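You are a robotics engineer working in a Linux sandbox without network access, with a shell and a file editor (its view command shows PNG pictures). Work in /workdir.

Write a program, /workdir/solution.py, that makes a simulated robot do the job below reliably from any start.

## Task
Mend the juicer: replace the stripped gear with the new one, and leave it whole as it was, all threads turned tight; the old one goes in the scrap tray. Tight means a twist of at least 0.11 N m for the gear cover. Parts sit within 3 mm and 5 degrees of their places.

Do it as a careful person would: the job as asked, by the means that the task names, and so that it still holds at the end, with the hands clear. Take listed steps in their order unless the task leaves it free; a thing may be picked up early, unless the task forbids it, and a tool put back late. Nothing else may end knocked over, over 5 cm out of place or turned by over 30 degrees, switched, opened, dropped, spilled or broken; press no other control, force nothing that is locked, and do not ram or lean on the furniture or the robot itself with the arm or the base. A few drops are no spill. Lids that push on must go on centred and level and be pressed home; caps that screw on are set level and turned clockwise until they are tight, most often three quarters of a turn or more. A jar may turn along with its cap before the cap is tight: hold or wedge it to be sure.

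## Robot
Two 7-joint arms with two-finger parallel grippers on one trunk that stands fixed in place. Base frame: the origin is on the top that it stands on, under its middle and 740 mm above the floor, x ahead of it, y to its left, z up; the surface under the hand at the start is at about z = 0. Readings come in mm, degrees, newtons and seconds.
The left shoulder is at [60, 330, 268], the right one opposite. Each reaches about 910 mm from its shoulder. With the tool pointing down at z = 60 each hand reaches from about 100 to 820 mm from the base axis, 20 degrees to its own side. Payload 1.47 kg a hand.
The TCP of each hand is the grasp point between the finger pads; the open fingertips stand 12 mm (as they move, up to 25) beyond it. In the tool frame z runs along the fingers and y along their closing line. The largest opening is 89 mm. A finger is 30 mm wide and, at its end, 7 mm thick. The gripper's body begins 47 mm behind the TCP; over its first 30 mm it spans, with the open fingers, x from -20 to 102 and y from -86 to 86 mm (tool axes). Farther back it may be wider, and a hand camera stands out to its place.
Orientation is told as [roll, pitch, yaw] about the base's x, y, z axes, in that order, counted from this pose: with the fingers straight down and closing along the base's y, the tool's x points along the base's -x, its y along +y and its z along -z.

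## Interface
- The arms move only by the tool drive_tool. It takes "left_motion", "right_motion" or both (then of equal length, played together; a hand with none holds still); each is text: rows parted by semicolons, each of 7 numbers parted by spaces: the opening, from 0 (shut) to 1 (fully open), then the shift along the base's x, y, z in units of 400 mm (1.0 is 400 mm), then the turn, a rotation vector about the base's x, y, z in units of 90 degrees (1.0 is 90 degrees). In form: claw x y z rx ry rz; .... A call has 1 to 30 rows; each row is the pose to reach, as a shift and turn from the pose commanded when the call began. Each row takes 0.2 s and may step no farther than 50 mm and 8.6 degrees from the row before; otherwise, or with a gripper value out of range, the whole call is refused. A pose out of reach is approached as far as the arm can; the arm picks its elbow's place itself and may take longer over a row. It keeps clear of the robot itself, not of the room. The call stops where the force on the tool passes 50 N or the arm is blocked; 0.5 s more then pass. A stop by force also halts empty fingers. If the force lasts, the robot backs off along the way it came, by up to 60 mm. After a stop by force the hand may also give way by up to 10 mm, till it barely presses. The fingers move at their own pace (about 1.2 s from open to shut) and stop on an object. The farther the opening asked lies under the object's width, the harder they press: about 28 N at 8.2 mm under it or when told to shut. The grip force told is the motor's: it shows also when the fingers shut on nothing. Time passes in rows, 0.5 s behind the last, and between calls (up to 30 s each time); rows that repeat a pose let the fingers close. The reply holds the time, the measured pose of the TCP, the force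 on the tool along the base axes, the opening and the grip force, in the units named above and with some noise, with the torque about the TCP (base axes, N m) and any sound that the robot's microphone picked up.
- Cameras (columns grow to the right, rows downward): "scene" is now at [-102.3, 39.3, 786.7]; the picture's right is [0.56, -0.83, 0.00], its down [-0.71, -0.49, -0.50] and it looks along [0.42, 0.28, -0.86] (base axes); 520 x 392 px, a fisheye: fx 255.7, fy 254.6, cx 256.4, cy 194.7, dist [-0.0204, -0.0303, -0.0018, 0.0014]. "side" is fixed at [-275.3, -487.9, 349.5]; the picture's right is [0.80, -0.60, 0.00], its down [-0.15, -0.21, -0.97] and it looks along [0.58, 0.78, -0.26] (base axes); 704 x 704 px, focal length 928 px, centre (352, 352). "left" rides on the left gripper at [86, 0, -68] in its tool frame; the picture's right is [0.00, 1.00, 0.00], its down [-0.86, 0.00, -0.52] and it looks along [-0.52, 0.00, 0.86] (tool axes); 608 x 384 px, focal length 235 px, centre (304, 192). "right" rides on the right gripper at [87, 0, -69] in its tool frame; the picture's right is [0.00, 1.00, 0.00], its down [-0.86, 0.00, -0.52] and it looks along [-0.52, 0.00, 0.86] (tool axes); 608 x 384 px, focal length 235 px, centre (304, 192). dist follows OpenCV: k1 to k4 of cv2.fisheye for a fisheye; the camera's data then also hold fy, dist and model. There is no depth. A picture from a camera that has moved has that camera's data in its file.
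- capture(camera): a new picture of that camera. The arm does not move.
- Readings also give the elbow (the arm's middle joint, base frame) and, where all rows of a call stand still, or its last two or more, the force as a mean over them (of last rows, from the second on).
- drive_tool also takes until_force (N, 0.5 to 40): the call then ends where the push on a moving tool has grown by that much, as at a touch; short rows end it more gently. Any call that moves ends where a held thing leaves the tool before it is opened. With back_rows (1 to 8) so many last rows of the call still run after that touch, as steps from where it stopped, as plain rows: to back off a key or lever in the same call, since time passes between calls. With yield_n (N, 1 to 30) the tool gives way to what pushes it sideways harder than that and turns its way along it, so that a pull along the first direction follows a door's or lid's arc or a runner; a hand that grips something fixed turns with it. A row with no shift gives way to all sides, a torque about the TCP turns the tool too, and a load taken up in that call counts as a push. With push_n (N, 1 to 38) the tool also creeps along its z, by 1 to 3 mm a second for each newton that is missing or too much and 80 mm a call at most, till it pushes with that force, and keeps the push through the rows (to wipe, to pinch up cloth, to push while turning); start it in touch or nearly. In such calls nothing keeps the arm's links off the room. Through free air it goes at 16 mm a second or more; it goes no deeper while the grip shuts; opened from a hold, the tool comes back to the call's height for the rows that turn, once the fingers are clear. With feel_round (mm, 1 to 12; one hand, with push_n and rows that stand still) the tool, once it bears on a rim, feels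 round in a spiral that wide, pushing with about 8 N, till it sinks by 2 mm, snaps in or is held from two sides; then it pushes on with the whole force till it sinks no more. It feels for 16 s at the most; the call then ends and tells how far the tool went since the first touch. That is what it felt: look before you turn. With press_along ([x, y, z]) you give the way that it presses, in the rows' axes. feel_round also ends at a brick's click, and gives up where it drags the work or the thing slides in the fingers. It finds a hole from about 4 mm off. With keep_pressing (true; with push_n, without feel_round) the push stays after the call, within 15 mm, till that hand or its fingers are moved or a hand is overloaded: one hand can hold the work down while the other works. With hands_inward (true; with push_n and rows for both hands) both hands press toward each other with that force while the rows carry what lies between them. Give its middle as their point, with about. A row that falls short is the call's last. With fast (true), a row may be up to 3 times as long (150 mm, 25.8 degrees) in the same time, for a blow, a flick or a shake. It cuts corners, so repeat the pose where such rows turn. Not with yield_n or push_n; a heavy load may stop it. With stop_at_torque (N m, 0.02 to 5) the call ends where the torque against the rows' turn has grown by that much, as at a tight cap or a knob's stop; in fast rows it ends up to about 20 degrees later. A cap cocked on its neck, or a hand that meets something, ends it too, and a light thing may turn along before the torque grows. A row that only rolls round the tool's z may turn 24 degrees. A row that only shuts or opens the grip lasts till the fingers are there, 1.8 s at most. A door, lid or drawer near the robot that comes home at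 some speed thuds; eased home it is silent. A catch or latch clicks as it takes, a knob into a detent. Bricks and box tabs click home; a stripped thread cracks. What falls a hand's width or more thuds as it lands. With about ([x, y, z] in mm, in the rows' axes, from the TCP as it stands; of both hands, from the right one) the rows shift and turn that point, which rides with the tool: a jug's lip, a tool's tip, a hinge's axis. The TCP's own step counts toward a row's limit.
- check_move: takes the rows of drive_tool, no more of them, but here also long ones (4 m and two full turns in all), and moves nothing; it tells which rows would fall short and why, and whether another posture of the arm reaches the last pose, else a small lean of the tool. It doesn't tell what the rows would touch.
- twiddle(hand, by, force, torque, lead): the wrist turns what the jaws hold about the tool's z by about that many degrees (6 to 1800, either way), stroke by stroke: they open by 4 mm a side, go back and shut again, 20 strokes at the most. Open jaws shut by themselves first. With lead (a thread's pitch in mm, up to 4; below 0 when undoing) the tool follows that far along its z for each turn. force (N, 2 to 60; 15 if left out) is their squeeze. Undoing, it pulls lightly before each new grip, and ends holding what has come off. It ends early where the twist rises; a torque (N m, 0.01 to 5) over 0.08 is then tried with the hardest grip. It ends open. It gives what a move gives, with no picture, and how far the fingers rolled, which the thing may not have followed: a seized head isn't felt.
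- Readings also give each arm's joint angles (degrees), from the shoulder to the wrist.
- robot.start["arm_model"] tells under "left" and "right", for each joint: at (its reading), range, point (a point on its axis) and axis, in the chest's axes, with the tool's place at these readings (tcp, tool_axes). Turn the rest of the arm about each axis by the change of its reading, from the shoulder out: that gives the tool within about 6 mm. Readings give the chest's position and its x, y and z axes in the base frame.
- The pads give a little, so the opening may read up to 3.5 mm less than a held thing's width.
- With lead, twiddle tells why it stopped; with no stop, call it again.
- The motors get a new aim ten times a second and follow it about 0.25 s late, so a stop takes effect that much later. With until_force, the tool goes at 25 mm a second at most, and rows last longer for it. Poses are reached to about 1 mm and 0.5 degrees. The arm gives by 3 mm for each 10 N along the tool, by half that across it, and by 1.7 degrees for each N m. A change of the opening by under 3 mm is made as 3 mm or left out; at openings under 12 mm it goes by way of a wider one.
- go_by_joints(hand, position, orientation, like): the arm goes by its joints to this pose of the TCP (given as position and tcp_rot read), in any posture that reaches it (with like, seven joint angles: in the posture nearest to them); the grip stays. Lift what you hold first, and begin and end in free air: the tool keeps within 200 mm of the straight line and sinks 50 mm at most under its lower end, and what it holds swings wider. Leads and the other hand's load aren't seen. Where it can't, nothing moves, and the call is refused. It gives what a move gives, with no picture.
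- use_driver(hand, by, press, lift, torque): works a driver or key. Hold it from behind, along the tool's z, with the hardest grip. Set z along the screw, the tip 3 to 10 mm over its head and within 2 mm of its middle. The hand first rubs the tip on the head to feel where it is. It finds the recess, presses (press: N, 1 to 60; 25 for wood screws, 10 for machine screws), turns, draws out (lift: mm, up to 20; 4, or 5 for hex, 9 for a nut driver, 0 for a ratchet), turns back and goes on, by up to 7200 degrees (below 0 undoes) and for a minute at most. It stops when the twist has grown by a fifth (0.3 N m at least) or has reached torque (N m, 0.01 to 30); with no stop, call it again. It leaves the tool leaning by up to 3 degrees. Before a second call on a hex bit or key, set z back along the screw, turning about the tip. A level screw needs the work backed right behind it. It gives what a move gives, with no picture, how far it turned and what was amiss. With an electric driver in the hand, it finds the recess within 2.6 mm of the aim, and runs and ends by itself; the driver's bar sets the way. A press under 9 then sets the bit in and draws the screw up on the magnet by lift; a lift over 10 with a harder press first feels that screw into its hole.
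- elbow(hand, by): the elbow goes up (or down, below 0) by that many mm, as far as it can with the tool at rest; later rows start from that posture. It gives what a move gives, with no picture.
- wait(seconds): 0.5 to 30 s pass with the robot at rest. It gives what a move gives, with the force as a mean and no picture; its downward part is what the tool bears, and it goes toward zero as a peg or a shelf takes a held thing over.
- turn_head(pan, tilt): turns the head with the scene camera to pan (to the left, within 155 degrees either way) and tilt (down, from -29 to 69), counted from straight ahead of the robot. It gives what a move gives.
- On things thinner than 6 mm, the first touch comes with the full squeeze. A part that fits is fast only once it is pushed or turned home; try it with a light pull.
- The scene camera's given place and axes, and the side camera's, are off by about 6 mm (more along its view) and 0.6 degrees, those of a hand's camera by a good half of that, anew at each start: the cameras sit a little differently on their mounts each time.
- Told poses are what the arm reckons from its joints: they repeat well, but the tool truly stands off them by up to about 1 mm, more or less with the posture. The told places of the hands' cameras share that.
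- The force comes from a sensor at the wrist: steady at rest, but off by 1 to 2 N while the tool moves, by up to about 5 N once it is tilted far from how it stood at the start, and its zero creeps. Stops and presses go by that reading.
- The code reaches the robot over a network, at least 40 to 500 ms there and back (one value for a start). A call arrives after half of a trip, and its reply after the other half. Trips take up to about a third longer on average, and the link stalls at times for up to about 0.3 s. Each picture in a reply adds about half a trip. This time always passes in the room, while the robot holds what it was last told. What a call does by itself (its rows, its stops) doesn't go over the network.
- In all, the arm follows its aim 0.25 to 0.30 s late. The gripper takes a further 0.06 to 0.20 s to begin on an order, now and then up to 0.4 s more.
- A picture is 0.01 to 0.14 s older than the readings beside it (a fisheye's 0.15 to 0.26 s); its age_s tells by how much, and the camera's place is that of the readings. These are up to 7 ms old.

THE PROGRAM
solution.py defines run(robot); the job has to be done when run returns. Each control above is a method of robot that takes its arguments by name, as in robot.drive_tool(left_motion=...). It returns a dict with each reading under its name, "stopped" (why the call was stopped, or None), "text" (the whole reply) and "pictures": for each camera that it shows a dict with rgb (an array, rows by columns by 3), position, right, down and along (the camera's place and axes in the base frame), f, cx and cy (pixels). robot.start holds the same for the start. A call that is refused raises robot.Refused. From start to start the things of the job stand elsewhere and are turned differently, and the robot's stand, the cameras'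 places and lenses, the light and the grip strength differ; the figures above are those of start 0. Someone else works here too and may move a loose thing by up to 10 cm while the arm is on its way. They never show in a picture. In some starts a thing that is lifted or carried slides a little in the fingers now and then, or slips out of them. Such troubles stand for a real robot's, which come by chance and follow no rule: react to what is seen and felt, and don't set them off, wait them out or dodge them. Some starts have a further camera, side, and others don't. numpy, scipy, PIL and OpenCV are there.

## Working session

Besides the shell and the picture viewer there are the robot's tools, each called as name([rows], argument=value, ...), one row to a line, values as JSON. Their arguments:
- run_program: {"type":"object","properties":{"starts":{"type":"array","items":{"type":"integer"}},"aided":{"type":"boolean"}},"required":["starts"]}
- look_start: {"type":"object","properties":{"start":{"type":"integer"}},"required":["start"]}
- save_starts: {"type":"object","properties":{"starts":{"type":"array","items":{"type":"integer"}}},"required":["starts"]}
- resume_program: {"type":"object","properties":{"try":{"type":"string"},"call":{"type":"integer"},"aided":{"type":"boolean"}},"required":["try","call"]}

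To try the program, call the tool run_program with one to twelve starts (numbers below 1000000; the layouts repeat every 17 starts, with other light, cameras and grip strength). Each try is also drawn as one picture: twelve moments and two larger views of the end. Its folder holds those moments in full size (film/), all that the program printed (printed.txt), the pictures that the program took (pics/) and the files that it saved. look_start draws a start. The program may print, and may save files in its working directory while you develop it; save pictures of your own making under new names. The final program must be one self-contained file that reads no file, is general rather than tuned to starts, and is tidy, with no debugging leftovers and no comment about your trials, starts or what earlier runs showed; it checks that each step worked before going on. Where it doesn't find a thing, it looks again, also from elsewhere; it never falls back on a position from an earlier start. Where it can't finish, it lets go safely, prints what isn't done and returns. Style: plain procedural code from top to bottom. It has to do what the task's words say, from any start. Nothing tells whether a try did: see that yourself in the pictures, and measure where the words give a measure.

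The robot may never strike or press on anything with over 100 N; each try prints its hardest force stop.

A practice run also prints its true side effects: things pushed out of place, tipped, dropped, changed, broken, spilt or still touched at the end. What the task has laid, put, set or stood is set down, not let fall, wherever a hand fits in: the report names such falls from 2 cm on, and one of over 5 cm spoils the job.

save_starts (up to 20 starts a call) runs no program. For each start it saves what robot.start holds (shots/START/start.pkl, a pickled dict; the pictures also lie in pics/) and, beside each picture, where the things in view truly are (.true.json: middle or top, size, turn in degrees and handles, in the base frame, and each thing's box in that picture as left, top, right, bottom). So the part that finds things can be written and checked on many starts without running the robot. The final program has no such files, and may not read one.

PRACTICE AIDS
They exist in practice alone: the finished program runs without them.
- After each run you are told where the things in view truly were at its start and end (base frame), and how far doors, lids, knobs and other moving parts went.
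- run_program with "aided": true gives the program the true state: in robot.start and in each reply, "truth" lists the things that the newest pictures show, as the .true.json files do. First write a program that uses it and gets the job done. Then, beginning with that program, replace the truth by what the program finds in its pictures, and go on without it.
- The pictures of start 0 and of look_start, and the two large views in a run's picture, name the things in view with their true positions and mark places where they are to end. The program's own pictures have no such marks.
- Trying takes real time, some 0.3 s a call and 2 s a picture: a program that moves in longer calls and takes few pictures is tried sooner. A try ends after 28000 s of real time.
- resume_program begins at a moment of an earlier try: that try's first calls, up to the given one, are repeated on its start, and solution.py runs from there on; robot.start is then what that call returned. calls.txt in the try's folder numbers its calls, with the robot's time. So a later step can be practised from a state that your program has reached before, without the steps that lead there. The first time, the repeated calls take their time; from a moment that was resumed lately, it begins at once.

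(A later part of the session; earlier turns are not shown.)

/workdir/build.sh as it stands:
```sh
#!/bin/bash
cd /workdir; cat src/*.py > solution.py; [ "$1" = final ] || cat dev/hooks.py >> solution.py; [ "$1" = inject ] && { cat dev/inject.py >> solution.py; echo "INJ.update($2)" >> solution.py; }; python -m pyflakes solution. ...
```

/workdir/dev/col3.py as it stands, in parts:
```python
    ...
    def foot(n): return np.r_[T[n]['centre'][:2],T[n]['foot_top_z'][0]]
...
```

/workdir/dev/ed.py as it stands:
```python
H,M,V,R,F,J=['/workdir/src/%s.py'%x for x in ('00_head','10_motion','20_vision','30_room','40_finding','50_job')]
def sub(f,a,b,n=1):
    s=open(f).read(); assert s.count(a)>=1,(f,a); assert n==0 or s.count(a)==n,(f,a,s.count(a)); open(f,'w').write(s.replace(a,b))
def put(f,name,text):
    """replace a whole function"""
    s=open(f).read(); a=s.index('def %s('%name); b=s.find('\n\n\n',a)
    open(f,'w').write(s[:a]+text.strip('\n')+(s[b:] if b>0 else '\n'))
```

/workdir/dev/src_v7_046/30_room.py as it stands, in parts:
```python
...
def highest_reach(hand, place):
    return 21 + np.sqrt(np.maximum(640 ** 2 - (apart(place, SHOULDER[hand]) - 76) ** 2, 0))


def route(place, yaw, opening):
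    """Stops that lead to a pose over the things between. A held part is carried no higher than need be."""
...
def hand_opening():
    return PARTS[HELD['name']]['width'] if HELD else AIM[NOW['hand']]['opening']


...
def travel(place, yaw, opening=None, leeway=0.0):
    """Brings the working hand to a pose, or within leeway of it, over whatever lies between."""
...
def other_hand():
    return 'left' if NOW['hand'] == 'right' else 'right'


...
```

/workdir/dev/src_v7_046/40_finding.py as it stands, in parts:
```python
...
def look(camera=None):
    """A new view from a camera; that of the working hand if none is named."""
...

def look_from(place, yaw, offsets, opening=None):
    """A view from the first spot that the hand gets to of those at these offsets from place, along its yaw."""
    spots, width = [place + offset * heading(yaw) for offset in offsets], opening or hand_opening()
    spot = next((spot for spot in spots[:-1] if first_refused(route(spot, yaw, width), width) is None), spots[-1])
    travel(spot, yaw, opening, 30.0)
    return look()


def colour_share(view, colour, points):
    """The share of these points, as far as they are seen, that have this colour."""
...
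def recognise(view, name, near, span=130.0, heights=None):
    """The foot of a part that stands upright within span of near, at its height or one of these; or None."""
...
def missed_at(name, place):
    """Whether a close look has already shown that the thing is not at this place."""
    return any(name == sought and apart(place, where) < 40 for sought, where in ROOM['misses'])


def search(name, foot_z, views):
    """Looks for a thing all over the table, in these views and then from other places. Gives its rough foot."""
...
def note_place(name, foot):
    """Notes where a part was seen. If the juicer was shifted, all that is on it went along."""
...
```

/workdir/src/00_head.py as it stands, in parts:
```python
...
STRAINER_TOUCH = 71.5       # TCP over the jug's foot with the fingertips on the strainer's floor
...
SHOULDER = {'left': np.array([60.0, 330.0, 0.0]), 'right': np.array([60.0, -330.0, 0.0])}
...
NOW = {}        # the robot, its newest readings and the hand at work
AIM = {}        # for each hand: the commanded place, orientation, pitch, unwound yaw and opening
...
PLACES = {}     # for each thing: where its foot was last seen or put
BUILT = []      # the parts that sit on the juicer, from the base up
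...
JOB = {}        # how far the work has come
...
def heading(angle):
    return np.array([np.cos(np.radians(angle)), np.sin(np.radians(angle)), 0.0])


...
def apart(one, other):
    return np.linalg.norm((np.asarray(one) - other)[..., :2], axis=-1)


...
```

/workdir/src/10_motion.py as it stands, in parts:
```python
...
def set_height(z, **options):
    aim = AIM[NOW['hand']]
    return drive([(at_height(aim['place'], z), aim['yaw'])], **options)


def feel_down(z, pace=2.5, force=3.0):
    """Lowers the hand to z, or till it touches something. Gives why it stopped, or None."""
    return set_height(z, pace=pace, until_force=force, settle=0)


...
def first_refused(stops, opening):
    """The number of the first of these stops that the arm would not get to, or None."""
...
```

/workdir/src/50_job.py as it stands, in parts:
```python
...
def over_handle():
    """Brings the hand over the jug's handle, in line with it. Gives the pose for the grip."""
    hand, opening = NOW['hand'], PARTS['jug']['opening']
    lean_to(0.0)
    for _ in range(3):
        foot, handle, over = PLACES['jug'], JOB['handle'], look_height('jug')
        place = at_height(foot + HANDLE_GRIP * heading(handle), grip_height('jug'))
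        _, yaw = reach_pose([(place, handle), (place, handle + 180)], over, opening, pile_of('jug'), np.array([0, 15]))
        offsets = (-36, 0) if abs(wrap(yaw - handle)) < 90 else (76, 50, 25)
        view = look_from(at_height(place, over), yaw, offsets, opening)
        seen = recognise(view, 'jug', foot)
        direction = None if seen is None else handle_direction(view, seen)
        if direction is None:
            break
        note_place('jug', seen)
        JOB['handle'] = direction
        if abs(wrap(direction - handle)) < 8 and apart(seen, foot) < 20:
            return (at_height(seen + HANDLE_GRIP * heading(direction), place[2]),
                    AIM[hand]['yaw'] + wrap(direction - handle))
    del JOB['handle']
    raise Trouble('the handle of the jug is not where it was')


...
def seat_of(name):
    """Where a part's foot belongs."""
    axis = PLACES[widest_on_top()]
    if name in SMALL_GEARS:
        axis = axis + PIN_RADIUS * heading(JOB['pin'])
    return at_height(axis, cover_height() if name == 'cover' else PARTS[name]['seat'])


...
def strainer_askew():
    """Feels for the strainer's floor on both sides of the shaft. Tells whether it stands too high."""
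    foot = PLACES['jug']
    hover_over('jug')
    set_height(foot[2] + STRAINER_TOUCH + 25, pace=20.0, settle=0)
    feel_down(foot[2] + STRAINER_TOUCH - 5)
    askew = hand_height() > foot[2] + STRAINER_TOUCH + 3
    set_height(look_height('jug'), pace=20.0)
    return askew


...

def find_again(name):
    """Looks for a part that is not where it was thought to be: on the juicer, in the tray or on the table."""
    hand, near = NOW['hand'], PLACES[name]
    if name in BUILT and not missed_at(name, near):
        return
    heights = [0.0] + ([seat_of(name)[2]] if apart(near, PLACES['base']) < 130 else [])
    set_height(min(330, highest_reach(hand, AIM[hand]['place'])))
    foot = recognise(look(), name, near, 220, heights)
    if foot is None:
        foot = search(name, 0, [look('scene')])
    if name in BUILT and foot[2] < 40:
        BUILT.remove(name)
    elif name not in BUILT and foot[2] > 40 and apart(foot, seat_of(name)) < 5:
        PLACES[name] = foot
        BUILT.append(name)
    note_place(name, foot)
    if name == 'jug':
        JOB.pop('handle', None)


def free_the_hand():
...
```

```bash
cd /workdir; cat dev/lg.sh; ls runs | tail -5; dev/lg.sh 057 1053 180 16 260; cat dev/hooks.py | head -80
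```

```text
#!/bin/bash
# lg.sh run start [from-call] [lines]
f=/workdir/runs/$1_start$2/log.txt
sed -e "s/^ *//" -e "s/(\(left\|right\)_motion /(/" -e "s/, / /g" -e 's/-0\.0\b/0/g' -e 's/\.0\b//g' $f | grep -v '^< fit_part' | awk -v s="#${3:-1} " 'index($0,s)==1{p=1} p' | head -${4:-80} | cut -c1-${5:-210}
057_start1053
057_start1070
057_start1087
057_start237
057_start254
#180 t261.5 drive ((2)) [169.4 40.9 133.6] [0 -0.1 134.8] F [0.2 0.3 0.3] M [-0.03 0.02 0] w 36.5 J7 109.5 E [21.1 -305 562.1] 
#181 t265.1 drive ((15) (until_force 4.00)) [169.1 40.6 62.4] [0 -0.1 134.8] F [0.3 0.5 0.2] M [-0.06 0.04 0] w 36.5 J7 122.2 E [91 -273.1 559] 
#182 t266.7 drive ((2)) [169.1 40.6 62.4] [0 -0.1 134.8] F [0.2 0.5 0.1] M [-0.07 0.03 0] w 11.6 J7 122.2 E [91 -273.1 559] 
> lift 
#183 t268.1 drive ((4) (until_force 9.00)) [169.7 40.9 80.2] [0.2 0.3 134.8] F [0.4 0.5 -0.4] M [-0.07 0.06 -0.01] w 11.6 J7 118.3 E [71.1 -281 560.9] 
H drive gear in tool [0.1 -0.3 10.2] tilt 0 footz 18
> bring_to_seat 
#184 check_move every row is in reach
GAP 41 bring_to_seat 
> look_at_seat 135.10 175.40
#185 check_move every row is in reach
#186 t270.8 drive ((11)) [101.7 200.3 176.2] [-0.1 0.2 134.8] F [0 0.1 -0.1] M [0 0 0] w 11.6 J7 144.8 E [141.9 -209 527] right hand out of reach approached as far as the arm can: row 9 (row 9: the arm would meet the other arm; short by 30 mm and 0 degrees)
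H drive gear in tool [0.4 0 10.2] tilt 0 footz 114
#187 t272 drive ((3)) [124.1 133.7 175.9] [0.2 -0.2 135] F [0 0.5 -0.2] M [-0.06 -0.01 0] w 11.6 J7 131.1 E [91.9 -265 557] 
H drive gear in tool [-0.2 -0.2 9.9] tilt 0 footz 114
!! Trouble('the hand was stopped on its way: out of reach')


# ================= development hooks =================
import pickle, time, traceback, sys
DEV = dict(n=0, calls=0, log=open('log.txt', 'w'), truth={}, depth=0, stack=[], cpu=0)
TRUE = {'base': 'juicer base', 'old gear': 'stripped gear', 'new gear': 'new gear', 'drive gear': 'drive gear', 'cover': 'gear cover', 'jug': 'strainer', 'cone': 'juicing cone', 'tray': 'scrap tray'}
def dlog(*a):
    print(*a, file=DEV['log']); DEV['log'].flush()
def fmt(x):
    if isinstance(x, dict): return '{..}'
    if isinstance(x, np.ndarray): return '[' + ' '.join('%.1f' % v for v in x.ravel()[:6]) + ']'
    if isinstance(x, (float, np.floating)): return '%.2f' % x
    if isinstance(x, (list, tuple)): return '(' + ' '.join(fmt(v) for v in x[:4]) + ')'
    return str(x)[:70]
_order = order
def order(control, **kw):
    r = _order(control, **kw); DEV['calls'] += 1
    DEV['last'] = r
    if 'clock' in r: DEV['clock'] = r['clock']
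    h = NOW.get('hand') or 'right'
    ex = [l for l in r['text'].split('\n') if not l.startswith(('left_', 'right_', 'clock', 'chest', 'head')) and 'joints allow' not in l and 'as much as was asked' not in l]
    opts = {k: (v if not isinstance(v, str) or len(v) < 12 else v.count(';') + 1) for k, v in kw.items()}
    if control in ('capture', 'check_move'):
        dlog('   ' * DEV['depth'] + '#%d %s' % (DEV['calls'], control), ' | '.join(ex)[:200] if control != 'capture' else 'v%03d' % DEV['n'])
    else:
        dlog('   ' * DEV['depth'] + '#%d t%.1f %s' % (DEV['calls'], DEV['clock'], control[:5]), fmt(list(opts.items())), NOW[h + '_position'], NOW[h + '_tcp_rot'], 'F', NOW[h + '_force'], 'M', NOW[h + '_moment'], 'w', NOW[h + '_width'], 'J7', NOW[h + '_joint angles'][6], 'E', fmt(np.array(NOW[h + '_elbow'])).replace('.0',''), ' | '.join(ex)[:260])
    for t in r.get('truth') or []:
        if 'centre' not in t: continue
        key = t['name']
        if 'planet gear' not in key:
            old = DEV['truth'].get(key); now = (np.array(t['centre']), t['tilt'], t['yaw'], t['foot_top_z'][0])
            held = TRUE.get(HELD.get('name')) == key or (HELD.get('name') == 'jug' and key == 'juice jug')
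            if held and control == 'drive_tool':
                p, R = tool_pose(h); dlog('   ' * DEV['depth'] + '      H', key, 'in tool', fmt((now[0] - p) @ R), 'tilt', t['tilt'], 'footz', now[3])
            elif old is None and key not in TRUE.values(): pass
            elif not held and (old is None or np.linalg.norm(now[0] - old[0]) > 1.5 or abs(now[1] - old[1]) > 1 or abs(wrap(now[2] - old[2])) > 3):
                dlog('   ' * DEV['depth'] + '      T', key, fmt(now[0]), 'tilt', t['tilt'], 'yaw', t['yaw'], 'footz', now[3], '' if old is None else 'moved %.0f' % np.linalg.norm(now[0] - old[0]))
            else: continue
            DEV['truth'][key] = now
    if control == 'capture':
        cam = kw['camera']
        pickle.dump(dict(pic=r['pictures'][cam], camera=cam, truth=r.get('truth'), mount=MOUNT[cam].copy(), places={k: v.copy() for k, v in PLACES.items()}, held=dict(HELD), stack=list(DEV['stack']), handle=JOB.get('handle'), pin=JOB.get('pin'), built=list(BUILT),
                         now={k: v for k, v in NOW.items() if k.startswith(('left_', 'right_', 'head', 'hand'))}), open('v%03d.pkl' % DEV['n'], 'wb'))
        DEV['n'] += 1
    return r
def traced(name, loud=False, quiet=False):
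    f = globals().get(name)
    if f is None: return
    def g(*a, **k):
        label = name + ' ' + ' '.join(fmt(x) for x in a if isinstance(x, (str, float, int, np.ndarray)))
        if not quiet: dlog('   ' * DEV['depth'] + '> ' + label)
        DEV['depth'] += 1; DEV['stack'].append(label)
        try:
            out = f(*a, **k)
        except BaseException as e:
            if not getattr(e, 'told', 0):
                e.told = 1; dlog('   ' * DEV['depth'] + '!! ' + repr(e)); DEV['told'] = DEV.get('told', 0) + 1; 'injected' in str(e) or DEV['told'] > 9 or print('#%d' % DEV['calls'], '!!', '/'.join(s.split(' [')[0].strip() for s in DEV['stack'])[-60:], str(e)[:60])
            raise
        finally:
            DEV['depth'] -= 1; DEV['stack'].pop()
        extra = ''
        if name == 'recognise' and out is not None:
            t = [t for t in DEV['last'].get('truth') or [] if t['name'] == TRUE[a[1]]]
            if t: extra = 'err ' + fmt(out[:2] - t[0]['centre'][:2])
        if name == 'calibrate': extra = fmt(MOUNT[NOW['hand']]); out = None; quiet_ = dlog('   ' * DEV['depth'] + '< calibrate', extra)
        if name == 'screw_tight': dlog('   ' * DEV['depth'] + '< screw_tight  = %.2f' % JOB['twist'])
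        if out is not None or quiet: dlog('   ' * DEV['depth'] + '< ' + label + ' = ' + fmt(out), extra)
        return out
    globals()[name] = g
for n in 'survey park change_hands calibrate move grip lift put_aside set_down let_go unscrew screw_tight regrip_cover put_in_tray bring_to_seat look_at_seat examine search over_handle check_part find_handle free_the_hand clear_the_way look_round stroke_range recover find_again level_strainer strainer_askew reseat_strainer'.split(): traced(n)
for n in 'recognise handle_direction pin_direction'.split(): traced(n, quiet=True)
_run = run
def run(robot):
    t = time.time(); DEV['clock'] = 0
    try: _run(robot)
    except Exception: print(traceback.format_exc()[-700:]); dlog(traceback.format_exc())
    pickle.dump(ROOM.get('top'), open('top.pkl', 'wb'))
    print('end', DEV['calls'], 'calls', DEV['n'], 'pics', round(time.time() - t), 's real; cpu', round(time.process_time()))
_choose = choose_pose
def choose_pose(options, over, opening, ignore=(), extra_cost=0.0):
```

```bash
cd /workdir; cp -r src dev/src_v8_057; python - <<'E'
exec(open('dev/ed.py').read())
put(F,'look_from','''
def look_from(place, yaw, offsets, opening=None):
    """A view from the first spot that the hand gets to of those at these offsets from place, along its yaw."""
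    spots, width = [place + offset * heading(yaw) for offset in offsets], opening or hand_opening()
    roomy = [spot for spot in spots[:-1] if apart(spot, SHOULDER[other_hand()]) > 150]
    spot = next((spot for spot in roomy if first_refused(route(spot, yaw, width), width) is None), spots[-1])
    travel(spot, yaw, opening, 30.0)
    return look()
''')
sub(J,'''    set_height(foot[2] + STRAINER_TOUCH + 25, pace=20.0, settle=0)
    feel_down(foot[2] + STRAINER_TOUCH - 5)
''','''    if not feel_down(foot[2] + STRAINER_TOUCH + 25, 5.0, 4.0):
        feel_down(foot[2] + STRAINER_TOUCH - 5)
''')
E
grep -n "look_from" src/*.py; for s in 1053 237 254; do grep -n "out of reach" runs/057_start$s/log.txt | cut -c1-220; done; grep -h "look_at_seat" -A3 runs/057_start1053/log.txt | cut -c1-200 | head -60
```

```text
src/40_finding.py:21:def look_from(place, yaw, offsets, opening=None):
src/50_job.py:14:        view = look_from(at_height(place, over), yaw, offsets, opening)
src/50_job.py:138:        found = sightings(look_from(at_height(place, 170), yaw, (25, 0)), 'tray', 0, floor, 160)
src/50_job.py:285:        view = look_from(at_height(foot, max(over, look_height(top))), yaw, (60, 40, 20, 0))
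399:         #186 t270.8 drive ((right_motion 11)) [101.7, 200.3, 176.2] [-0.1, 0.2, 134.8] F [0.0, 0.1, -0.1] M [0.0, 0.0, 0.0] w 11.6 J7 144.8 E [141.9 -209 527] right hand out of reach, approached as far as the arm ca
403:         !! Trouble('the hand was stopped on its way: out of reach')
499:         #228 t325.2 drive ((right_motion 18)) [92.4, 214.9, 262.6] [0.5, 0.4, 135.3] F [0.9, -6.2, -1.7] M [-0.32, -0.07, 0.11] w 37.5 J7 113.7 E [-28 -191.9 517] right hand out of reach, approached as far as the ar
712:         #335 t489.2 drive ((right_motion 13)) [93.2, 206.1, 241.6] [0.0, 0.0, 165.2] F [0.0, 0.8, 0.0] M [-0.11, -0.02, 0.01] w 52.1 J7 110.8 E [119 -217.1 536.9] right hand out of reach, approached as far as the ar
439:         #205 t297.0 drive ((right_motion 26)) [110.9, 222.7, 263.9] [-0.1, 0.7, 134.5] F [5.4, -4.2, 1.3] M [-0.07, -0.21, -0.16] w 37.4 J7 108.7 E [-43.9 -173.9 499] right hand out of reach, approached as far as th
      > look_at_seat 135.10 144.30
         #165 check_move right hand would fall short: row 10 (row 10: the arm would meet the other arm; short by 31.0 mm and 9.0 degrees; no clear posture reaches the last pose from here; it does with
         #166 check_move right hand would fall short: row 9 (row 9: the arm would meet the other arm; short by 12.0 mm and 3.0 degrees; no clear posture reaches the last pose from here; it does with t
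         #167 check_move every row is in reach
--
      > look_at_seat 135.10 175.40
         #185 check_move every row is in reach
         #186 t270.8 drive ((right_motion 11)) [101.7, 200.3, 176.2] [-0.1, 0.2, 134.8] F [0.0, 0.1, -0.1] M [0.0, 0.0, 0.0] w 11.6 J7 144.8 E [141.9 -209 527] right hand out of reach, approached as f
               H drive gear in tool [0.4 0.0 10.2] tilt 0 footz 114.0
--
      > look_at_seat 525.10 175.00
         #209 check_move every row is in reach
         #210 t300.5 drive ((right_motion 11)) [74.7, 201.4, 175.4] [0.0, -0.4, 164.9] F [0.6, 0.6, 0.1] M [-0.09, 0.07, 0.0] w 11.6 J7 120.6 E [155 -203.8 520.2] 
               H drive gear in tool [0.5 0.3 9.4] tilt 1 footz 113.0
--
      > look_at_seat 855.10 259.20
         #227 check_move every row is in reach
         #228 t325.2 drive ((right_motion 18)) [92.4, 214.9, 262.6] [0.5, 0.4, 135.3] F [0.9, -6.2, -1.7] M [-0.32, -0.07, 0.11] w 37.5 J7 113.7 E [-28 -191.9 517] right hand out of reach, approached 
               H gear cover in tool [-0.6 -0.0 28.6] tilt 1 footz 208.0
--
      > look_at_seat 885.10 233.60
         #334 check_move every row is in reach
         #335 t489.2 drive ((right_motion 13)) [93.2, 206.1, 241.6] [0.0, 0.0, 165.2] F [0.0, 0.8, 0.0] M [-0.11, -0.02, 0.01] w 52.1 J7 110.8 E [119 -217.1 536.9] right hand out of reach, approached 
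               H juicing cone in tool [-0.2 0.1 1.6] tilt 0 footz 214.0
```

```bash
cd /workdir; grep -n "!!" runs/057_start1036/log.txt | head -20; grep -n "find_again" -A14 runs/057_start1036/log.txt | sed -e 's/  */ /g' | cut -c1-200 | head -70
```

```text
76:         !! Trouble('the hand was stopped on its way: stopped in row 4 (right hand): the held thing left the tool; the commanded pose is now the measured one')
90:         !! Trouble('the hand cannot get there')
105:         !! Trouble('the hand cannot get there')
742:            !! Trouble('the hand was stopped on its way: out of reach')
813:         !! Trouble('the cone is not where it was')
839:         !! Trouble('the cone is not where it was')
881:         !! Trouble('the cone is not where it was')
915:         !! Trouble('the cone is nowhere to be seen')
940:         !! Trouble('the cone is not where it was')
962:         !! Trouble('the cone is not where it was')
984:         !! Trouble('the cone is not where it was')
999:         !! Trouble('the hand cannot get there')
1021:         !! Trouble('the cone is not where it was')
81: > find_again cone
82- #38 t59.8 drive ((right_motion 2)) [153.6, 105.0, 330.1] [-0.2, 0.0, 135.0] F [-0.1, 0.0, 0.0] M [0.0, -0.03, 0.0] w 69.4 J7 120.6 E [49.9 -310.1 565.1] 
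83- #39 capture v011
84- < recognise cone [153.6 105.1 0.0] 220 = [136.8 172.6 139.0] err [-7.2 16.6]
85- > check_part cone
86- > examine cone
87- > clear_the_way [136.8 172.6 167.0]
88- #40 t62.7 drive ((right_motion 6)) [267.5, 22.4, 329.9] [-0.2, 0.0, 135.0] F [0.0, 0.1, 0.1] M [-0.01, 0.0, 0.01] w 69.4 J7 102.0 E [38 -337.9 564.9] 
89- #41 t66.6 drive ((right_motion 15)) [267.1, 22.8, 330.0] [0.2, 0.0, -120.5] F [0.0, -0.1, 0.0] M [0.02, -0.01, 0.0] w 69.4 J7 0.0 E [50 -345 564.9] 
90- !! Trouble('the hand cannot get there')
91-> recover cone
92- > free_the_hand 
93- #42 t68.0 drive ((right_motion 2)) [267.4, 22.6, 329.8] [0.1, 0.0, -120.6] F [0.1, -0.1, 0.0] M [0.03, 0.01, 0.0] w 77.6 J7 0.0 E [50 -345 564.9] 
94- #43 t69.3 drive ((right_motion 2)) [267.4, 22.6, 329.8] [0.1, 0.0, -120.6] F [0.0, 0.0, -0.1] M [0.01, -0.01, 0.0] w 77.6 J7 0.0 E [50 -345 564.9] 
95: > find_again cone
96- #44 t70.7 drive ((right_motion 2)) [267.4, 22.6, 329.8] [0.1, 0.0, -120.5] F [-0.1, -0.1, -0.1] M [0.01, -0.03, 0.0] w 77.6 J7 0.0 E [50 -345 564.9] 
97- #45 capture v012
98- T drive gear [133.0 187.0 122.0] tilt 1 yaw -30.0 footz 69.0 
99- < recognise cone [136.8 172.6 139.0] 220 = [128.0 168.4 139.0] err [-16.0 12.4]
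100- > check_part cone
101- > examine cone
102- > clear_the_way [128.0 168.4 167.0]
103- #46 t73.3 drive ((right_motion 4)) [324.2, -18.3, 329.8] [0.1, 0.0, -120.6] F [-0.2, -0.1, 0.0] M [0.02, -0.04, 0.0] w 77.6 J7 -8.7 E [51.9 -348 565.2] 
104- #47 t74.8 drive ((right_motion 3)) [324.6, -18.7, 329.7] [0.1, 0.0, -130.4] F [-0.1, -0.1, -0.1] M [0.01, -0.01, 0.0] w 77.6 J7 0.8 E [50.9 -346.9 565.1] 
105- !! Trouble('the hand cannot get there')
106-> recover cone
107- > free_the_hand 
108- #48 t76.5 drive ((right_motion 2)) [324.6, -18.6, 329.7] [0.1, 0.0, -130.4] F [-0.1, 0.0, -0.2] M [0.0, -0.01, 0.0] w 85.4 J7 0.8 E [50.9 -346.9 565.1] 
109- #49 t77.8 drive ((right_motion 2)) [324.5, -18.6, 329.7] [0.1, 0.0, -130.4] F [-0.2, 0.0, -0.1] M [0.0, -0.03, 0.0] w 85.4 J7 0.8 E [50.9 -346.9 565.1] 
110: > find_again cone
111- #50 t79.1 drive ((right_motion 2)) [324.7, -18.9, 330.5] [0.1, 0.0, -130.4] F [-0.2, -0.1, -0.1] M [0.02, -0.03, 0.0] w 85.4 J7 0.8 E [50.9 -346.9 565.1] 
112- #51 capture v013
113- < recognise cone [128.0 168.4 139.0] 220 = [128.4 165.6 139.0] err [-15.6 9.6]
114- > check_part cone
115- > examine cone
116- #52 t81.4 drive ((right_motion 3)) [353.6, -39.0, 330.7] [0.1, 0.0, -130.4] F [-0.2, -0.1, 0.0] M [0.01, -0.04, 0.0] w 85.4 J7 -3.6 E [54.8 -344.1 564.9] 
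117- #53 t82.7 drive ((right_motion 2)) [353.1, -38.9, 330.7] [0.0, -0.1, -135.2] F [-0.2, 0.0, -0.2] M [0.01, -0.03, 0.0] w 85.4 J7 1.1 E [54.8 -344.1 564.9] 
118- #54 t85.0 drive ((right_motion 7)) [353.3, -39.0, 331.2] [-0.2, -25.0, -135.1] F [0.0, 0.0, -0.1] M [0.0, 0.0, 0.0] w 85.4 J7 -0.8 E [128 -258 549] 
119- #55 check_move every row is in reach
120- GAP -32 examine cone
121- #56 t88.4 drive ((right_motion 11)) [128.2, 165.6, 252.4] [-0.2, -25.0, -105.3] F [-0.1, 0.0, 0.2] M [0.03, -0.02, 0.0] w 69.4 J7 8.7 E [102.9 -149.9 502] 
122- #57 capture v014
123- < recognise cone [128.4 165.6 139.0] = None 
124- #58 t91.0 drive ((right_motion 5)) [128.6, 165.3, 362.5] [-0.2, -24.9, -105.3] F [-0.1, 0.0, -0.1] M [-0.01, -0.02, 0.0] w 69.4 J7 10.1 E [104 -120.8 474.9] 
--
747: > find_again jug
748- > check_part jug
749- > level_strainer 
750- > examine jug
751- #352 check_move every row is in reach
752- GAP 42 examine jug
753- #353 t610.6 drive ((right_motion 25)) [133.5, 185.8, 249.8] [0.1, 0.1, 105.1] F [-0.1, 0.2, -0.2] M [-0.02, -0.03, -0.01] w 35.9 J7 162.9 E [108 -236.9 547] 
754- #354 capture v047
755- < recognise jug [133.5 186.1 89.0] = [133.5 186.6 89.0] err [0.5 0.6]
756- < examine jug = {..} 
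757- > strainer_askew 
758- #355 check_move every row is in reach
759- GAP 41 strainer_askew 
760- #356 t614.5 drive ((right_motion 10)) [133.4, 186.6, 250.0] [0.1, 0.0, 165.0] F [0.0, 0.0, -0.3] M [0.0, -0.02, -0.02] w 35.9 J7 104.4 E [115 -236 545.3] 
761- #357 t616.1 drive ((right_motion 4)) [131.8, 187.2, 202.3] [0.6, 0.9, 164.9] F [-2.7, -12.4, 31.3] M [-1.07, -0.23, -0.16] w 39.8 J7 108.1 E [129 -225.2 538.1] 
--
818: > find_again cone
819- #384 t658.0 drive ((right_motion 2)) [54.6, 60.8, 330.4] [-0.2, -0.1, -135.3] F [-0.2, 0.1, -0.2] M [0.0, -0.05, -0.01] w 78.0 J7 32.3 E [-21.1 -358.9 553.1] 
820- #385 capture v052
821- < recognise cone [54.6 60.9 139.0] 220 = None 
822- #386 capture v053
823- > search cone 0
824- < search cone 0 = [87.4 -3.4 0.0] 
825- > check_part cone
826- > examine cone
```

```bash
cd /workdir; cat src/20_vision.py; grep -h "look_at_seat" -A7 runs/05[2357]_start*/log.txt | grep -c "would fall short"
```

```text
# ---------------------------------------------------------------- pictures

def make_view(picture, camera):
    """A picture with its camera's pose, its colours sorted into kinds and the fingers blanked."""
    u, _, vt = np.linalg.svd(np.array([picture['right'], picture['down'], picture['along']], float))
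    rgb = np.asarray(picture['rgb'], np.float32)
    view = dict(picture, camera=camera, rgb=rgb, axes=u @ vt, at=np.array(picture['position'], float))
    view['clear'] = np.ones(rgb.shape[:2], np.uint8)
    if camera != 'scene':
        opening = NOW[camera + '_width']
        tip = fingertip(opening)
        for side in (-1, 1):
            corners = [(x, side * (opening / 2 + y), z) for x in (-18, 18)
                       for y, z in ((-2, tip + 3), (11, tip + 3), (-2, -30), (22, -20), (55, -47))]
            place, turn = tool_pose(camera)
            blank(view, place + np.array(corners) @ turn.T)
        view['clear'][-14:] = 0
    sort_colours(view)
    return view


def blank(view, points):
    """Marks what lies behind the convex body with these corners as not seen."""
    pixels = np.clip(project(view, points), -2000, 2000).astype(np.int32)
    cv2.fillConvexPoly(view['clear'], cv2.convexHull(pixels), 0)


def sort_colours(view):
    """Colours are judged against the table's own, which takes out the light and the camera's cast."""
    smooth = cv2.GaussianBlur(view['rgb'], (0, 0), 1.0)
    logs = np.log(smooth + 4)
    tint = np.dstack([logs[..., 1] - logs[..., 0], logs[..., 1] - logs[..., 2], logs.mean(2)])
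    lit = smooth[..., 1] > 16
    green = (tint[..., 0] + tint[..., 1]) / 2
    likely = (smooth[..., 1] > 30) & (tint[..., 0] > -0.17) & (abs(tint[..., 1] - tint[..., 0] - 0.1) < 0.42)
    level = np.percentile(green[likely], 92) if likely.any() else 0.15
    for _ in range(4):
        cloth = likely & (abs(green - level) < 0.04)
        level = green[cloth].mean() if cloth.any() else level
    table = np.median(tint[cloth], axis=0) if cloth.any() else np.array([0.1, 0.2, 4.5])
    red, blue, light = np.moveaxis(tint - table, 2, 0)
    bare = lit & (red + blue > -0.11) & (red > -0.09) & (red < 0.16) & (blue < 0.16)
    grey = ~bare & (abs(red + 0.14) < 0.17) & (abs(blue + 0.08) < 0.2)
    warm = blue > 0.04 + 0.6 * np.maximum(-red - 0.5, 0)
    washed_out = (smooth[..., 0] > 235) & (blue > 0.1)
    view['is'] = {'table': bare, 'orange': lit & (red < -0.32) & warm | washed_out,
                  'red': lit & (red < -0.45) & ~warm, 'yellow': lit & (red < -0.2) & (blue > 0.14) | washed_out,
                  'brass': lit & (red < 0.05) & (blue > 0.1),
                  'grey': grey, 'white': grey & (light > 0.1), 'dark': ~bare & (light < 0.15) & (red > -0.35)}


def project(view, points, mount=None):
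    """Pixels of points in the base frame; mount is the camera's offset and turn on its mount."""
    mount = MOUNT[view['camera']] if mount is None else mount
    local = ((points - view['at']) @ view['axes'].T - mount[:3]) @ cv2.Rodrigues(np.radians(mount[3:]))[0]
    depth = np.maximum(local[..., 2], 1.0)
    x, y = local[..., 0] / depth, local[..., 1] / depth
    if view.get('model') == 'fisheye':
        radius = np.hypot(x, y) + 1e-9
        angle = np.arctan(radius)
        scale = angle * (1 + sum(k * angle ** (2 * i + 2) for i, k in enumerate(view['dist']))) / radius
        scale = np.where(angle < 1.15, scale, 1e3)
        x, y = x * scale, y * scale
    pixels = np.stack([view['cx'] + view['f'] * x, view['cy'] + view.get('fy', view['f']) * y], -1) - 0.5
    return np.where(local[..., 2:] > 1.0, pixels, -1e4)


def sample(image, pixels, method=cv2.INTER_LINEAR):
    """The image's values at a two-dimensional array of pixels; zero outside it."""
    pixels = np.clip(pixels, -1e4, 1e4).astype(np.float32)
    return cv2.remap(image.astype(np.float32), pixels[..., 0], pixels[..., 1], method)


def plane(centre, span, step, z):
    """A square grid of points on a level plane."""
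    ticks = np.arange(-round(span / step), round(span / step) + 1) * step
    x, y = np.meshgrid(centre[0] + ticks, centre[1] + ticks, indexing='ij')
    return np.dstack([x, y, np.full(x.shape, float(z))])


def ring(radius, z, count=72):
    angles = np.linspace(0, 2 * np.pi, count, endpoint=False)
    return np.c_[radius * np.cos(angles), radius * np.sin(angles), np.full(count, float(z))]


def patches(view, colour, radius, z, centre, span, around=None):
    """Round patches of a colour on a level plane, best first, as (score, place).

    The score is the share of the colour inside, times the share of other colours (or of around) outside.
    """
    step = max(radius / 8, span / 220)
    grid = plane(centre, span + 1.6 * radius, step, z)
    pixels = project(view, grid)
    seen = sample(view['clear'], pixels)
    inner = sample(view['is'][colour], pixels) * seen
    outer = seen - inner if around is None else sample(view['is'][around], pixels) * seen
    reach = np.linalg.norm(plane((0, 0), 1.6 * radius + 8, step, 0), axis=2)
    disc = (reach < 0.9 * radius) & (reach >= (0.55 * radius if colour == 'orange' else 0))
    band = (reach > 1.15 * radius + 2) & (reach < 1.5 * radius + 6)
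    shares = []
    for layer, kernel in ((inner, disc), (outer, band)):
        kernel = (kernel / kernel.sum()).astype(np.float32)
        shares.append(cv2.filter2D(layer, -1, kernel) / np.maximum(cv2.filter2D(seen, -1, kernel), 0.6))
    score = cv2.GaussianBlur(shares[0] * shares[1], (0, 0), 1.5)
    score[np.linalg.norm(grid[..., :2] - centre[:2], axis=2) > span] = 0
    peaks = (score == ndimage.maximum_filter(score, int(2 * radius / step) | 1)) & (score > 0.2)
    return sorted(zip(score[peaks], grid[peaks]), key=lambda peak: -peak[0])


def outline(view, shape, foot):
    """Points on a part's visible contours (from its foot), their outward normals in the picture, and signs."""
    points, normals, signs = [], [], []
    for sign, rings in shape:
        body = np.vstack([ring(*each) for each in rings])
        pixels = project(view, foot + body)
        hull = cv2.convexHull(pixels.astype(np.float32), returnPoints=False)[:, 0]
        hull = np.r_[hull, hull[0]]
        sides = np.diff(pixels[hull], axis=0)
        lengths = np.linalg.norm(sides, axis=1) + 1e-9
        walked = np.r_[0, np.cumsum(lengths)]
        count = int(np.clip(walked[-1] / 3, 12, 110))
        stops = (np.arange(count) + 0.5) / count * walked[-1]
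        side = np.searchsorted(walked, stops) - 1
        share = ((stops - walked[side]) / lengths[side])[:, None]
        points.append(body[hull[side]] * (1 - share) + body[hull[side + 1]] * share)
        normals.append(np.c_[sides[side, 1], -sides[side, 0]] / lengths[side, None])
        signs.append(np.full(count, sign))
    return np.vstack(points), np.vstack(normals), np.concatenate(signs)


def edge_strength(view, pixels, normals, signs):
    """How strongly the picture changes along the normals: darker outward for sign 1, lighter for -1."""
    if 'slopes' not in view:
        smooth = np.sqrt(cv2.GaussianBlur(view['rgb'], (0, 0), 0.7) + 6)
        view['slopes'] = [cv2.Sobel(smooth, cv2.CV_32F, 1 - axis, axis, ksize=1) for axis in (0, 1)]
    change = sum(sample(view['slopes'][axis], pixels, cv2.INTER_CUBIC) * normals[:, None, None, axis]
                 for axis in (0, 1))
    signed = -change.mean(2) * signs[:, None]
    either = np.sqrt((change ** 2).mean(2))
    return np.where(signs[:, None] == 0, either, np.maximum(signed, 0))


def edge_points(view, shape, foot, reach, mount=None):
    """The picture's edges near a part's contours: model points, normals, edge pixels, and how many were sought."""
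    points, normals, signs = outline(view, shape, foot)
    pixels = project(view, foot + points, mount)
    offsets = np.arange(-reach - 0.5, reach + 0.51, 0.25)
    probes = pixels[:, None] + normals[:, None] * offsets[None, :, None]
    seen = sample(view['clear'], probes).min(1) > 0.99
    strength = edge_strength(view, probes, normals, signs)
    best = strength.argmax(1)
    good = seen & (best > 0) & (best < len(offsets) - 1) & (strength.max(1) > 0.15)
    before, at, after = (strength[good, best[good] + k] for k in (-1, 0, 1))
    shift = offsets[best[good]] + 0.125 * (before - after) / np.minimum(before - 2 * at + after, -1e-6)
    edges = pixels[good] + normals[good] * shift[:, None]
    return points[good], normals[good], edges, max(seen.sum(), 0.5 * len(seen))


def misfit(view, foot, edges, mount=None):
    points, normals, pixels, _ = edges
    return ((project(view, foot + points, mount) - pixels) * normals).sum(1)


def fit_part(view, shape, foot, span=10.0, rise=0.0):
    """Fits a part's contours near a place, its height within about rise: (share of the contour found, foot)."""
    points, normals, signs = outline(view, shape, foot)
    best = -1
    for lift in np.arange(-(rise // 3), rise // 3 + 1) * 3:
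        places = plane(foot, span, max(0.8, span / 14), foot[2] + lift).reshape(-1, 3)
        pixels = project(view, places[None] + points[:, None])
        support = np.tanh(edge_strength(view, pixels, normals, signs) / 0.8) * sample(view['clear'], pixels)
        if support.mean(0).max() > best:
            best, found = support.mean(0).max(), places[support.mean(0).argmax()]
    give = np.array([0.01, 0.01, 1 / max(rise, 0.01)])
    for reach in (2.5, 1.5):
        edges = edge_points(view, shape, found, reach)
        if len(edges[0]) < 12:
            return 0.0, found
        found = least_squares(lambda place: np.r_[misfit(view, place, edges), (place - foot) * give],
                              found, loss='soft_l1', f_scale=0.3).x
    return (abs(misfit(view, found, edges)) < 0.9).sum() / edges[3], found


def find_bore(view, foot, span):
    """Looks for the dark bore in a small gear's top: (how much darker it is than all round it, the gear's foot)."""
    grid = plane(foot, span + 4, 0.25, foot[2] + BORE_HEIGHT)
    light = np.log(sample(cv2.GaussianBlur(view['rgb'].mean(2), (0, 0), 0.6), project(view, grid)) + 5)
    reach = np.linalg.norm(plane((0, 0), 4, 0.25, 0), axis=2)
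    core, rim = reach < 1.5, abs(reach - 3.5) < 0.2
    inside = cv2.filter2D(light, -1, core / core.sum())
    depth = np.where(apart(grid, foot) < span, cv2.erode(light, rim.astype(np.uint8)) - inside, -1)
    near = apart(grid, grid.reshape(-1, 3)[depth.argmax()]) < 3
    weights = np.maximum(np.percentile(light[near], 60) - light, 0) * near + 1e-9 * near
    return depth.max(), at_height((grid * weights[..., None]).sum((0, 1)) / weights.sum(), foot[2])


def fit_gear(view, foot, span):
    """Fits a small gear near a place: (share of its rim that stands out, foot)."""
    depth, foot = find_bore(view, foot, span)
    inner, outer = (np.log(sample(view['rgb'], project(view, foot + ring(radius, z))[None])[0] + 5)
                    for radius, z in ((13, 6), (21, 3)))
    return (abs(inner - outer).max(1) > 0.15).mean() * (depth > 0.06), foot
26
```

```bash
cd /workdir; python - <<'E'
exec(open('dev/ed.py').read())
sub(F,"SHOULDER[other_hand()]) > 150]","SHOULDER[other_hand()]) > 135]")
put(J,'find_again','''
def find_again(name):
    """Looks for a part that is not where it was thought to be: on the juicer, in the tray or on the table."""
    hand, near = NOW['hand'], PLACES[name]
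    if name in BUILT and not missed_at(name, near):
        return
    heights = [0.0] + ([seat_of(name)[2]] if apart(near, PLACES['base']) < 130 else [])
    set_height(min(330, highest_reach(hand, AIM[hand]['place'])))
    foot = recognise(look(), name, near, 220, heights)
    if foot is None or name not in BUILT and foot[2] > 40 and apart(foot, seat_of(name)) > SEAT_RANGE[name]:
        foot = search(name, 0, [look('scene')])
    if name in BUILT and foot[2] < 40:
        BUILT.remove(name)
    elif name not in BUILT and foot[2] > 40 and apart(foot, seat_of(name)) < 5:
        PLACES[name] = foot
        BUILT.append(name)
    note_place(name, foot)
    if name == 'jug':
        JOB.pop('handle', None)
''')
E
grep -h "find_again" -A4 runs/0[345]*_start*/log.txt | grep "< recognise" | grep -v None | sed -e 's/  */ /g' | awk '{ if ($(NF-3)+0 > 40 || $(NF)+0>40) print }' | head -40
```

```text
 < recognise cover [208.6 236.7 0.0] 220 = [236.5 291.8 -0.0] err [26.5 160.8]
 < recognise cover [208.2 128.3 -0.0] 220 = [237.9 305.3 -0.0] err [27.9 174.3]
 < recognise cover [205.5 134.0 -0.0] 220 = [238.1 304.7 -0.0] err [28.1 173.7]
 < recognise cover [405.1 -52.7 0.0] 220 = [406.4 -52.6 66.5] err [0.4 0.4]
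 < recognise jug [-73.6 205.9 0.0] 220 = [-65.5 202.6 -0.0] err [-527.5 317.6]
 < recognise jug [271.5 144.2 0.0] 220 = [277.4 204.1 89.0] err [-0.6 -0.9]
 < recognise jug [231.4 221.1 0.0] 220 = [167.8 180.1 89.0] err [-9.2 -5.9]
 < recognise cone [153.6 105.1 0.0] 220 = [136.8 172.6 139.0] err [-7.2 16.6]
 < recognise cone [136.8 172.6 139.0] 220 = [128.0 168.4 139.0] err [-16.0 12.4]
 < recognise cone [128.0 168.4 139.0] 220 = [128.4 165.6 139.0] err [-15.6 9.6]
```

```bash
cd /workdir; python - <<'E'
exec(open('dev/ed.py').read())
sub(J,"""    if foot is None or name not in BUILT and foot[2] > 40 and apart(foot, seat_of(name)) > SEAT_RANGE[name]:
""","""    if foot is None or name == 'cone' and name not in BUILT and foot[2] > 40 and apart(foot, seat_of(name)) > 5:
""")
E
./build.sh
```

```text
1727 solution.py
```

run_program(starts=[1053,237,254,1104], aided=true)

```text
start 1053: the program ran to its end; ended at 466 s after 318 calls; force stops 0; side effects: none; picture: runs/058_start1053/film.png
truly, at the start (base frame, mm): juicer base middle [133.0, 186.0, 40.0], turned -30.0 degrees; new gear middle [271.0, -17.0, 10.0], turned -83.0 degrees; juice jug middle [142.0, 181.0, 115.0], turned -30.0 degrees; strainer middle [133.0, 186.0, 147.0], turned -30.0 degrees; juicing cone middle [133.0, 186.0, 165.0], turned -30.0 degrees; gear cover middle [133.0, 186.0, 87.0], turned -30.0 degrees; press scrap top [342.0, 130.0, 4.0], turned -73.0 degrees; nylon planet gear middle [467.0, 424.0, 19.0], turned 45.0 degrees; steel planet gear middle [502.0, 460.0, 19.0], turned 45.0 degrees; planet carrier middle [421.0, 371.0, 23.0], turned 45.0 degrees; drill leaflet middle [411.0, 749.0, 133.0], turned 45.0 degrees; nylon planet gear middle [502.0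, 389.0, 19.0], turned 45.0 degrees; steel planet gear middle [537.0, 424.0, 19.0], turned 45.0 degrees; gear board middle [474.0, 361.0, 12.0], turned 135.0 degrees; drill nose middle [650.0, 509.0, 67.0], turned 45.0 degrees; ring gear middle [410.0, 297.0, 29.0], turned 45.0 degrees
truly, at the end (base frame, mm): juicer base middle [133.0, 186.0, 40.0], turned -30.0 degrees; new gear middle [162.0, 169.0, 72.0], turned -83.0 degrees; juice jug middle [142.0, 181.0, 115.0], turned -31.0 degrees; strainer middle [133.0, 187.0, 147.0], turned -31.0 degrees; juicing cone middle [132.0, 186.0, 165.0], turned -30.0 degrees; gear cover middle [133.0, 186.0, 87.0], turned -114.0 degrees; stripped gear middle [341.0, 131.0, 14.0], turned -30.0 degrees; press scrap top [342.0, 130.0, 4.0], turned -73.0 degrees; scrap tray middle [342.0, 130.0, 13.0], turned -73.0 degrees; ring gear middle [410.0, 297.0, 29.0], turned 45.0 degrees; planet carrier middle [421.0, 371.0, 23.0], turned 45.0 degrees
Done. The gear cover took a twist of 0.16 N m.
end 318 calls 42 pics 757 s real; cpu 14

start 237: the program ran to its end; ended at 468 s after 318 calls; force stops 0; side effects: none; picture: runs/058_start237/film.png
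truly, at the start (base frame, mm): juicer base middle [133.0, 186.0, 40.0], turned -30.0 degrees; new gear middle [271.0, -17.0, 10.0], turned -83.0 degrees; juice jug middle [142.0, 181.0, 115.0], turned -30.0 degrees; strainer middle [133.0, 186.0, 147.0], turned -30.0 degrees; juicing cone middle [133.0, 186.0, 165.0], turned -30.0 degrees; gear cover middle [133.0, 186.0, 87.0], turned -30.0 degrees; press scrap top [342.0, 130.0, 4.0], turned -73.0 degrees; drill leaflet middle [411.0, 749.0, 133.0], turned 45.0 degrees; nylon planet gear middle [467.0, 424.0, 19.0], turned 45.0 degrees; steel planet gear middle [502.0, 460.0, 19.0], turned 45.0 degrees; scrap tray middle [342.0, 130.0, 13.0], turned -73.0 degrees; planet carrier middle [421.0, 371.0, 23.0], turned 45.0 degrees; nylon planet gear middle [502.0, 389.0, 19.0], turned 45.0 degrees; steel planet gear middle [537.0, 424.0, 19.0], turned 45.0 degrees; drill nose middle [650.0, 509.0, 67.0], turned 45.0 degrees; gear board middle [474.0, 361.0, 12.0], turned 135.0 degrees
truly, at the end (base frame, mm): juicer base middle [133.0, 186.0, 40.0], turned -30.0 degrees; new gear middle [162.0, 169.0, 72.0], turned -83.0 degrees; juice jug middle [141.0, 180.0, 115.0], turned -30.0 degrees; strainer middle [132.0, 186.0, 147.0], turned -30.0 degrees; juicing cone middle [132.0, 186.0, 165.0], turned -30.0 degrees; gear cover middle [133.0, 186.0, 87.0], turned -117.0 degrees; stripped gear middle [341.0, 131.0, 14.0], turned -30.0 degrees; press scrap top [342.0, 130.0, 4.0], turned -73.0 degrees; scrap tray middle [342.0, 130.0, 13.0], turned -73.0 degrees; ring gear middle [410.0, 297.0, 29.0], turned 45.0 degrees; planet carrier middle [421.0, 371.0, 23.0], turned 45.0 degrees
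Done. The gear cover took a twist of 0.19 N m.
end 318 calls 43 pics 735 s real; cpu 15

start 254: the program ran to its end; ended at 476 s after 322 calls; force stops 0; side effects: none; picture: runs/058_start254/film.png
truly, at the start (base frame, mm): juicer base middle [133.0, 186.0, 40.0], turned -30.0 degrees; new gear middle [271.0, -18.0, 10.0], turned -83.0 degrees; juice jug middle [142.0, 181.0, 115.0], turned -30.0 degrees; strainer middle [133.0, 186.0, 147.0], turned -30.0 degrees; juicing cone middle [133.0, 186.0, 165.0], turned -30.0 degrees; gear cover middle [133.0, 186.0, 87.0], turned -30.0 degrees; press scrap top [342.0, 130.0, 4.0], turned -73.0 degrees; scrap tray middle [342.0, 130.0, 13.0], turned -73.0 degrees; planet carrier middle [421.0, 371.0, 23.0], turned 45.0 degrees; ring gear middle [410.0, 297.0, 29.0], turned 45.0 degrees; nylon planet gear middle [467.0, 424.0, 19.0], turned 45.0 degrees; steel planet gear middle [502.0, 460.0, 19.0], turned 45.0 degrees; nylon planet gear middle [502.0, 389.0, 19.0], turned 45.0 degrees; gear board middle [474.0, 361.0, 12.0], turned 135.0 degrees
truly, at the end (base frame, mm): juicer base middle [133.0, 186.0, 40.0], turned -30.0 degrees; new gear middle [162.0, 169.0, 72.0], turned -143.0 degrees; juice jug middle [142.0, 180.0, 115.0], turned -30.0 degrees; strainer middle [133.0, 186.0, 147.0], turned -30.0 degrees; juicing cone middle [133.0, 186.0, 165.0], turned -30.0 degrees; gear cover middle [133.0, 186.0, 87.0], turned -27.0 degrees; stripped gear middle [342.0, 131.0, 14.0], turned -30.0 degrees; press scrap top [342.0, 130.0, 4.0], turned -73.0 degrees; scrap tray middle [342.0, 130.0, 13.0], turned -73.0 degrees; ring gear middle [410.0, 297.0, 29.0], turned 45.0 degrees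; planet carrier middle [421.0, 371.0, 23.0], turned 45.0 degrees
Done. The gear cover took a twist of 0.17 N m.
end 322 calls 43 pics 719 s real; cpu 15

start 1104: the program ran to its end; ended at 542 s after 328 calls; force stops 0; side effects: none; picture: runs/058_start1104/film.png
truly, at the start (base frame, mm): juicer base middle [133.0, 186.0, 40.0], turned -30.0 degrees; new gear middle [271.0, -17.0, 10.0], turned -83.0 degrees; juice jug middle [142.0, 181.0, 115.0], turned -30.0 degrees; strainer middle [133.0, 186.0, 147.0], turned -30.0 degrees; juicing cone middle [133.0, 186.0, 165.0], turned -30.0 degrees; gear cover middle [133.0, 186.0, 87.0], turned -30.0 degrees; press scrap top [342.0, 130.0, 4.0], turned -73.0 degrees; scrap tray middle [342.0, 130.0, 13.0], turned -73.0 degrees; drill leaflet middle [411.0, 749.0, 133.0], turned 45.0 degrees; ring gear middle [410.0, 297.0, 29.0], turned 45.0 degrees; nylon planet gear middle [467.0, 424.0, 19.0], turned 45.0 degrees; steel planet gear middle [502.0, 460.0, 19.0], turned 45.0 degrees; planet carrier middle [421.0, 371.0, 23.0], turned 45.0 degrees; wear plate middle [484.0, 308.0, 23.0], turned 45.0 degrees; nylon planet gear middle [502.0, 389.0, 19.0], turned 45.0 degrees; steel planet gear middle [537.0, 424.0, 19.0], turned 45.0 degrees
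truly, at the end (base frame, mm): juicer base middle [133.0, 186.0, 40.0], turned -30.0 degrees; new gear middle [162.0, 169.0, 72.0], turned -113.0 degrees; juice jug middle [142.0, 181.0, 115.0], turned -30.0 degrees; strainer middle [132.0, 186.0, 147.0], turned -29.0 degrees; juicing cone middle [132.0, 186.0, 165.0], turned -30.0 degrees; gear cover middle [133.0, 186.0, 87.0], turned -146.0 degrees; stripped gear middle [342.0, 130.0, 14.0], turned -30.0 degrees; press scrap top [342.0, 130.0, 4.0], turned -73.0 degrees; scrap tray middle [342.0, 130.0, 13.0], turned -73.0 degrees; ring gear middle [410.0, 297.0, 29.0], turned 45.0 degrees; planet carrier middle [421.0, 371.0, 23.0], turned 45.0 degrees
Done. The gear cover took a twist of 0.19 N m.
end 328 calls 45 pics 810 s real; cpu 16
```

```bash
cd /workdir; ./build.sh final; awk 'length>120' solution.py | wc -l; grep -n "open(\|pickle\|truth\|DEV\|dlog" solution.py | head; cp solution.py dev/final_059.py
```

```text
1643 solution.py
0
```

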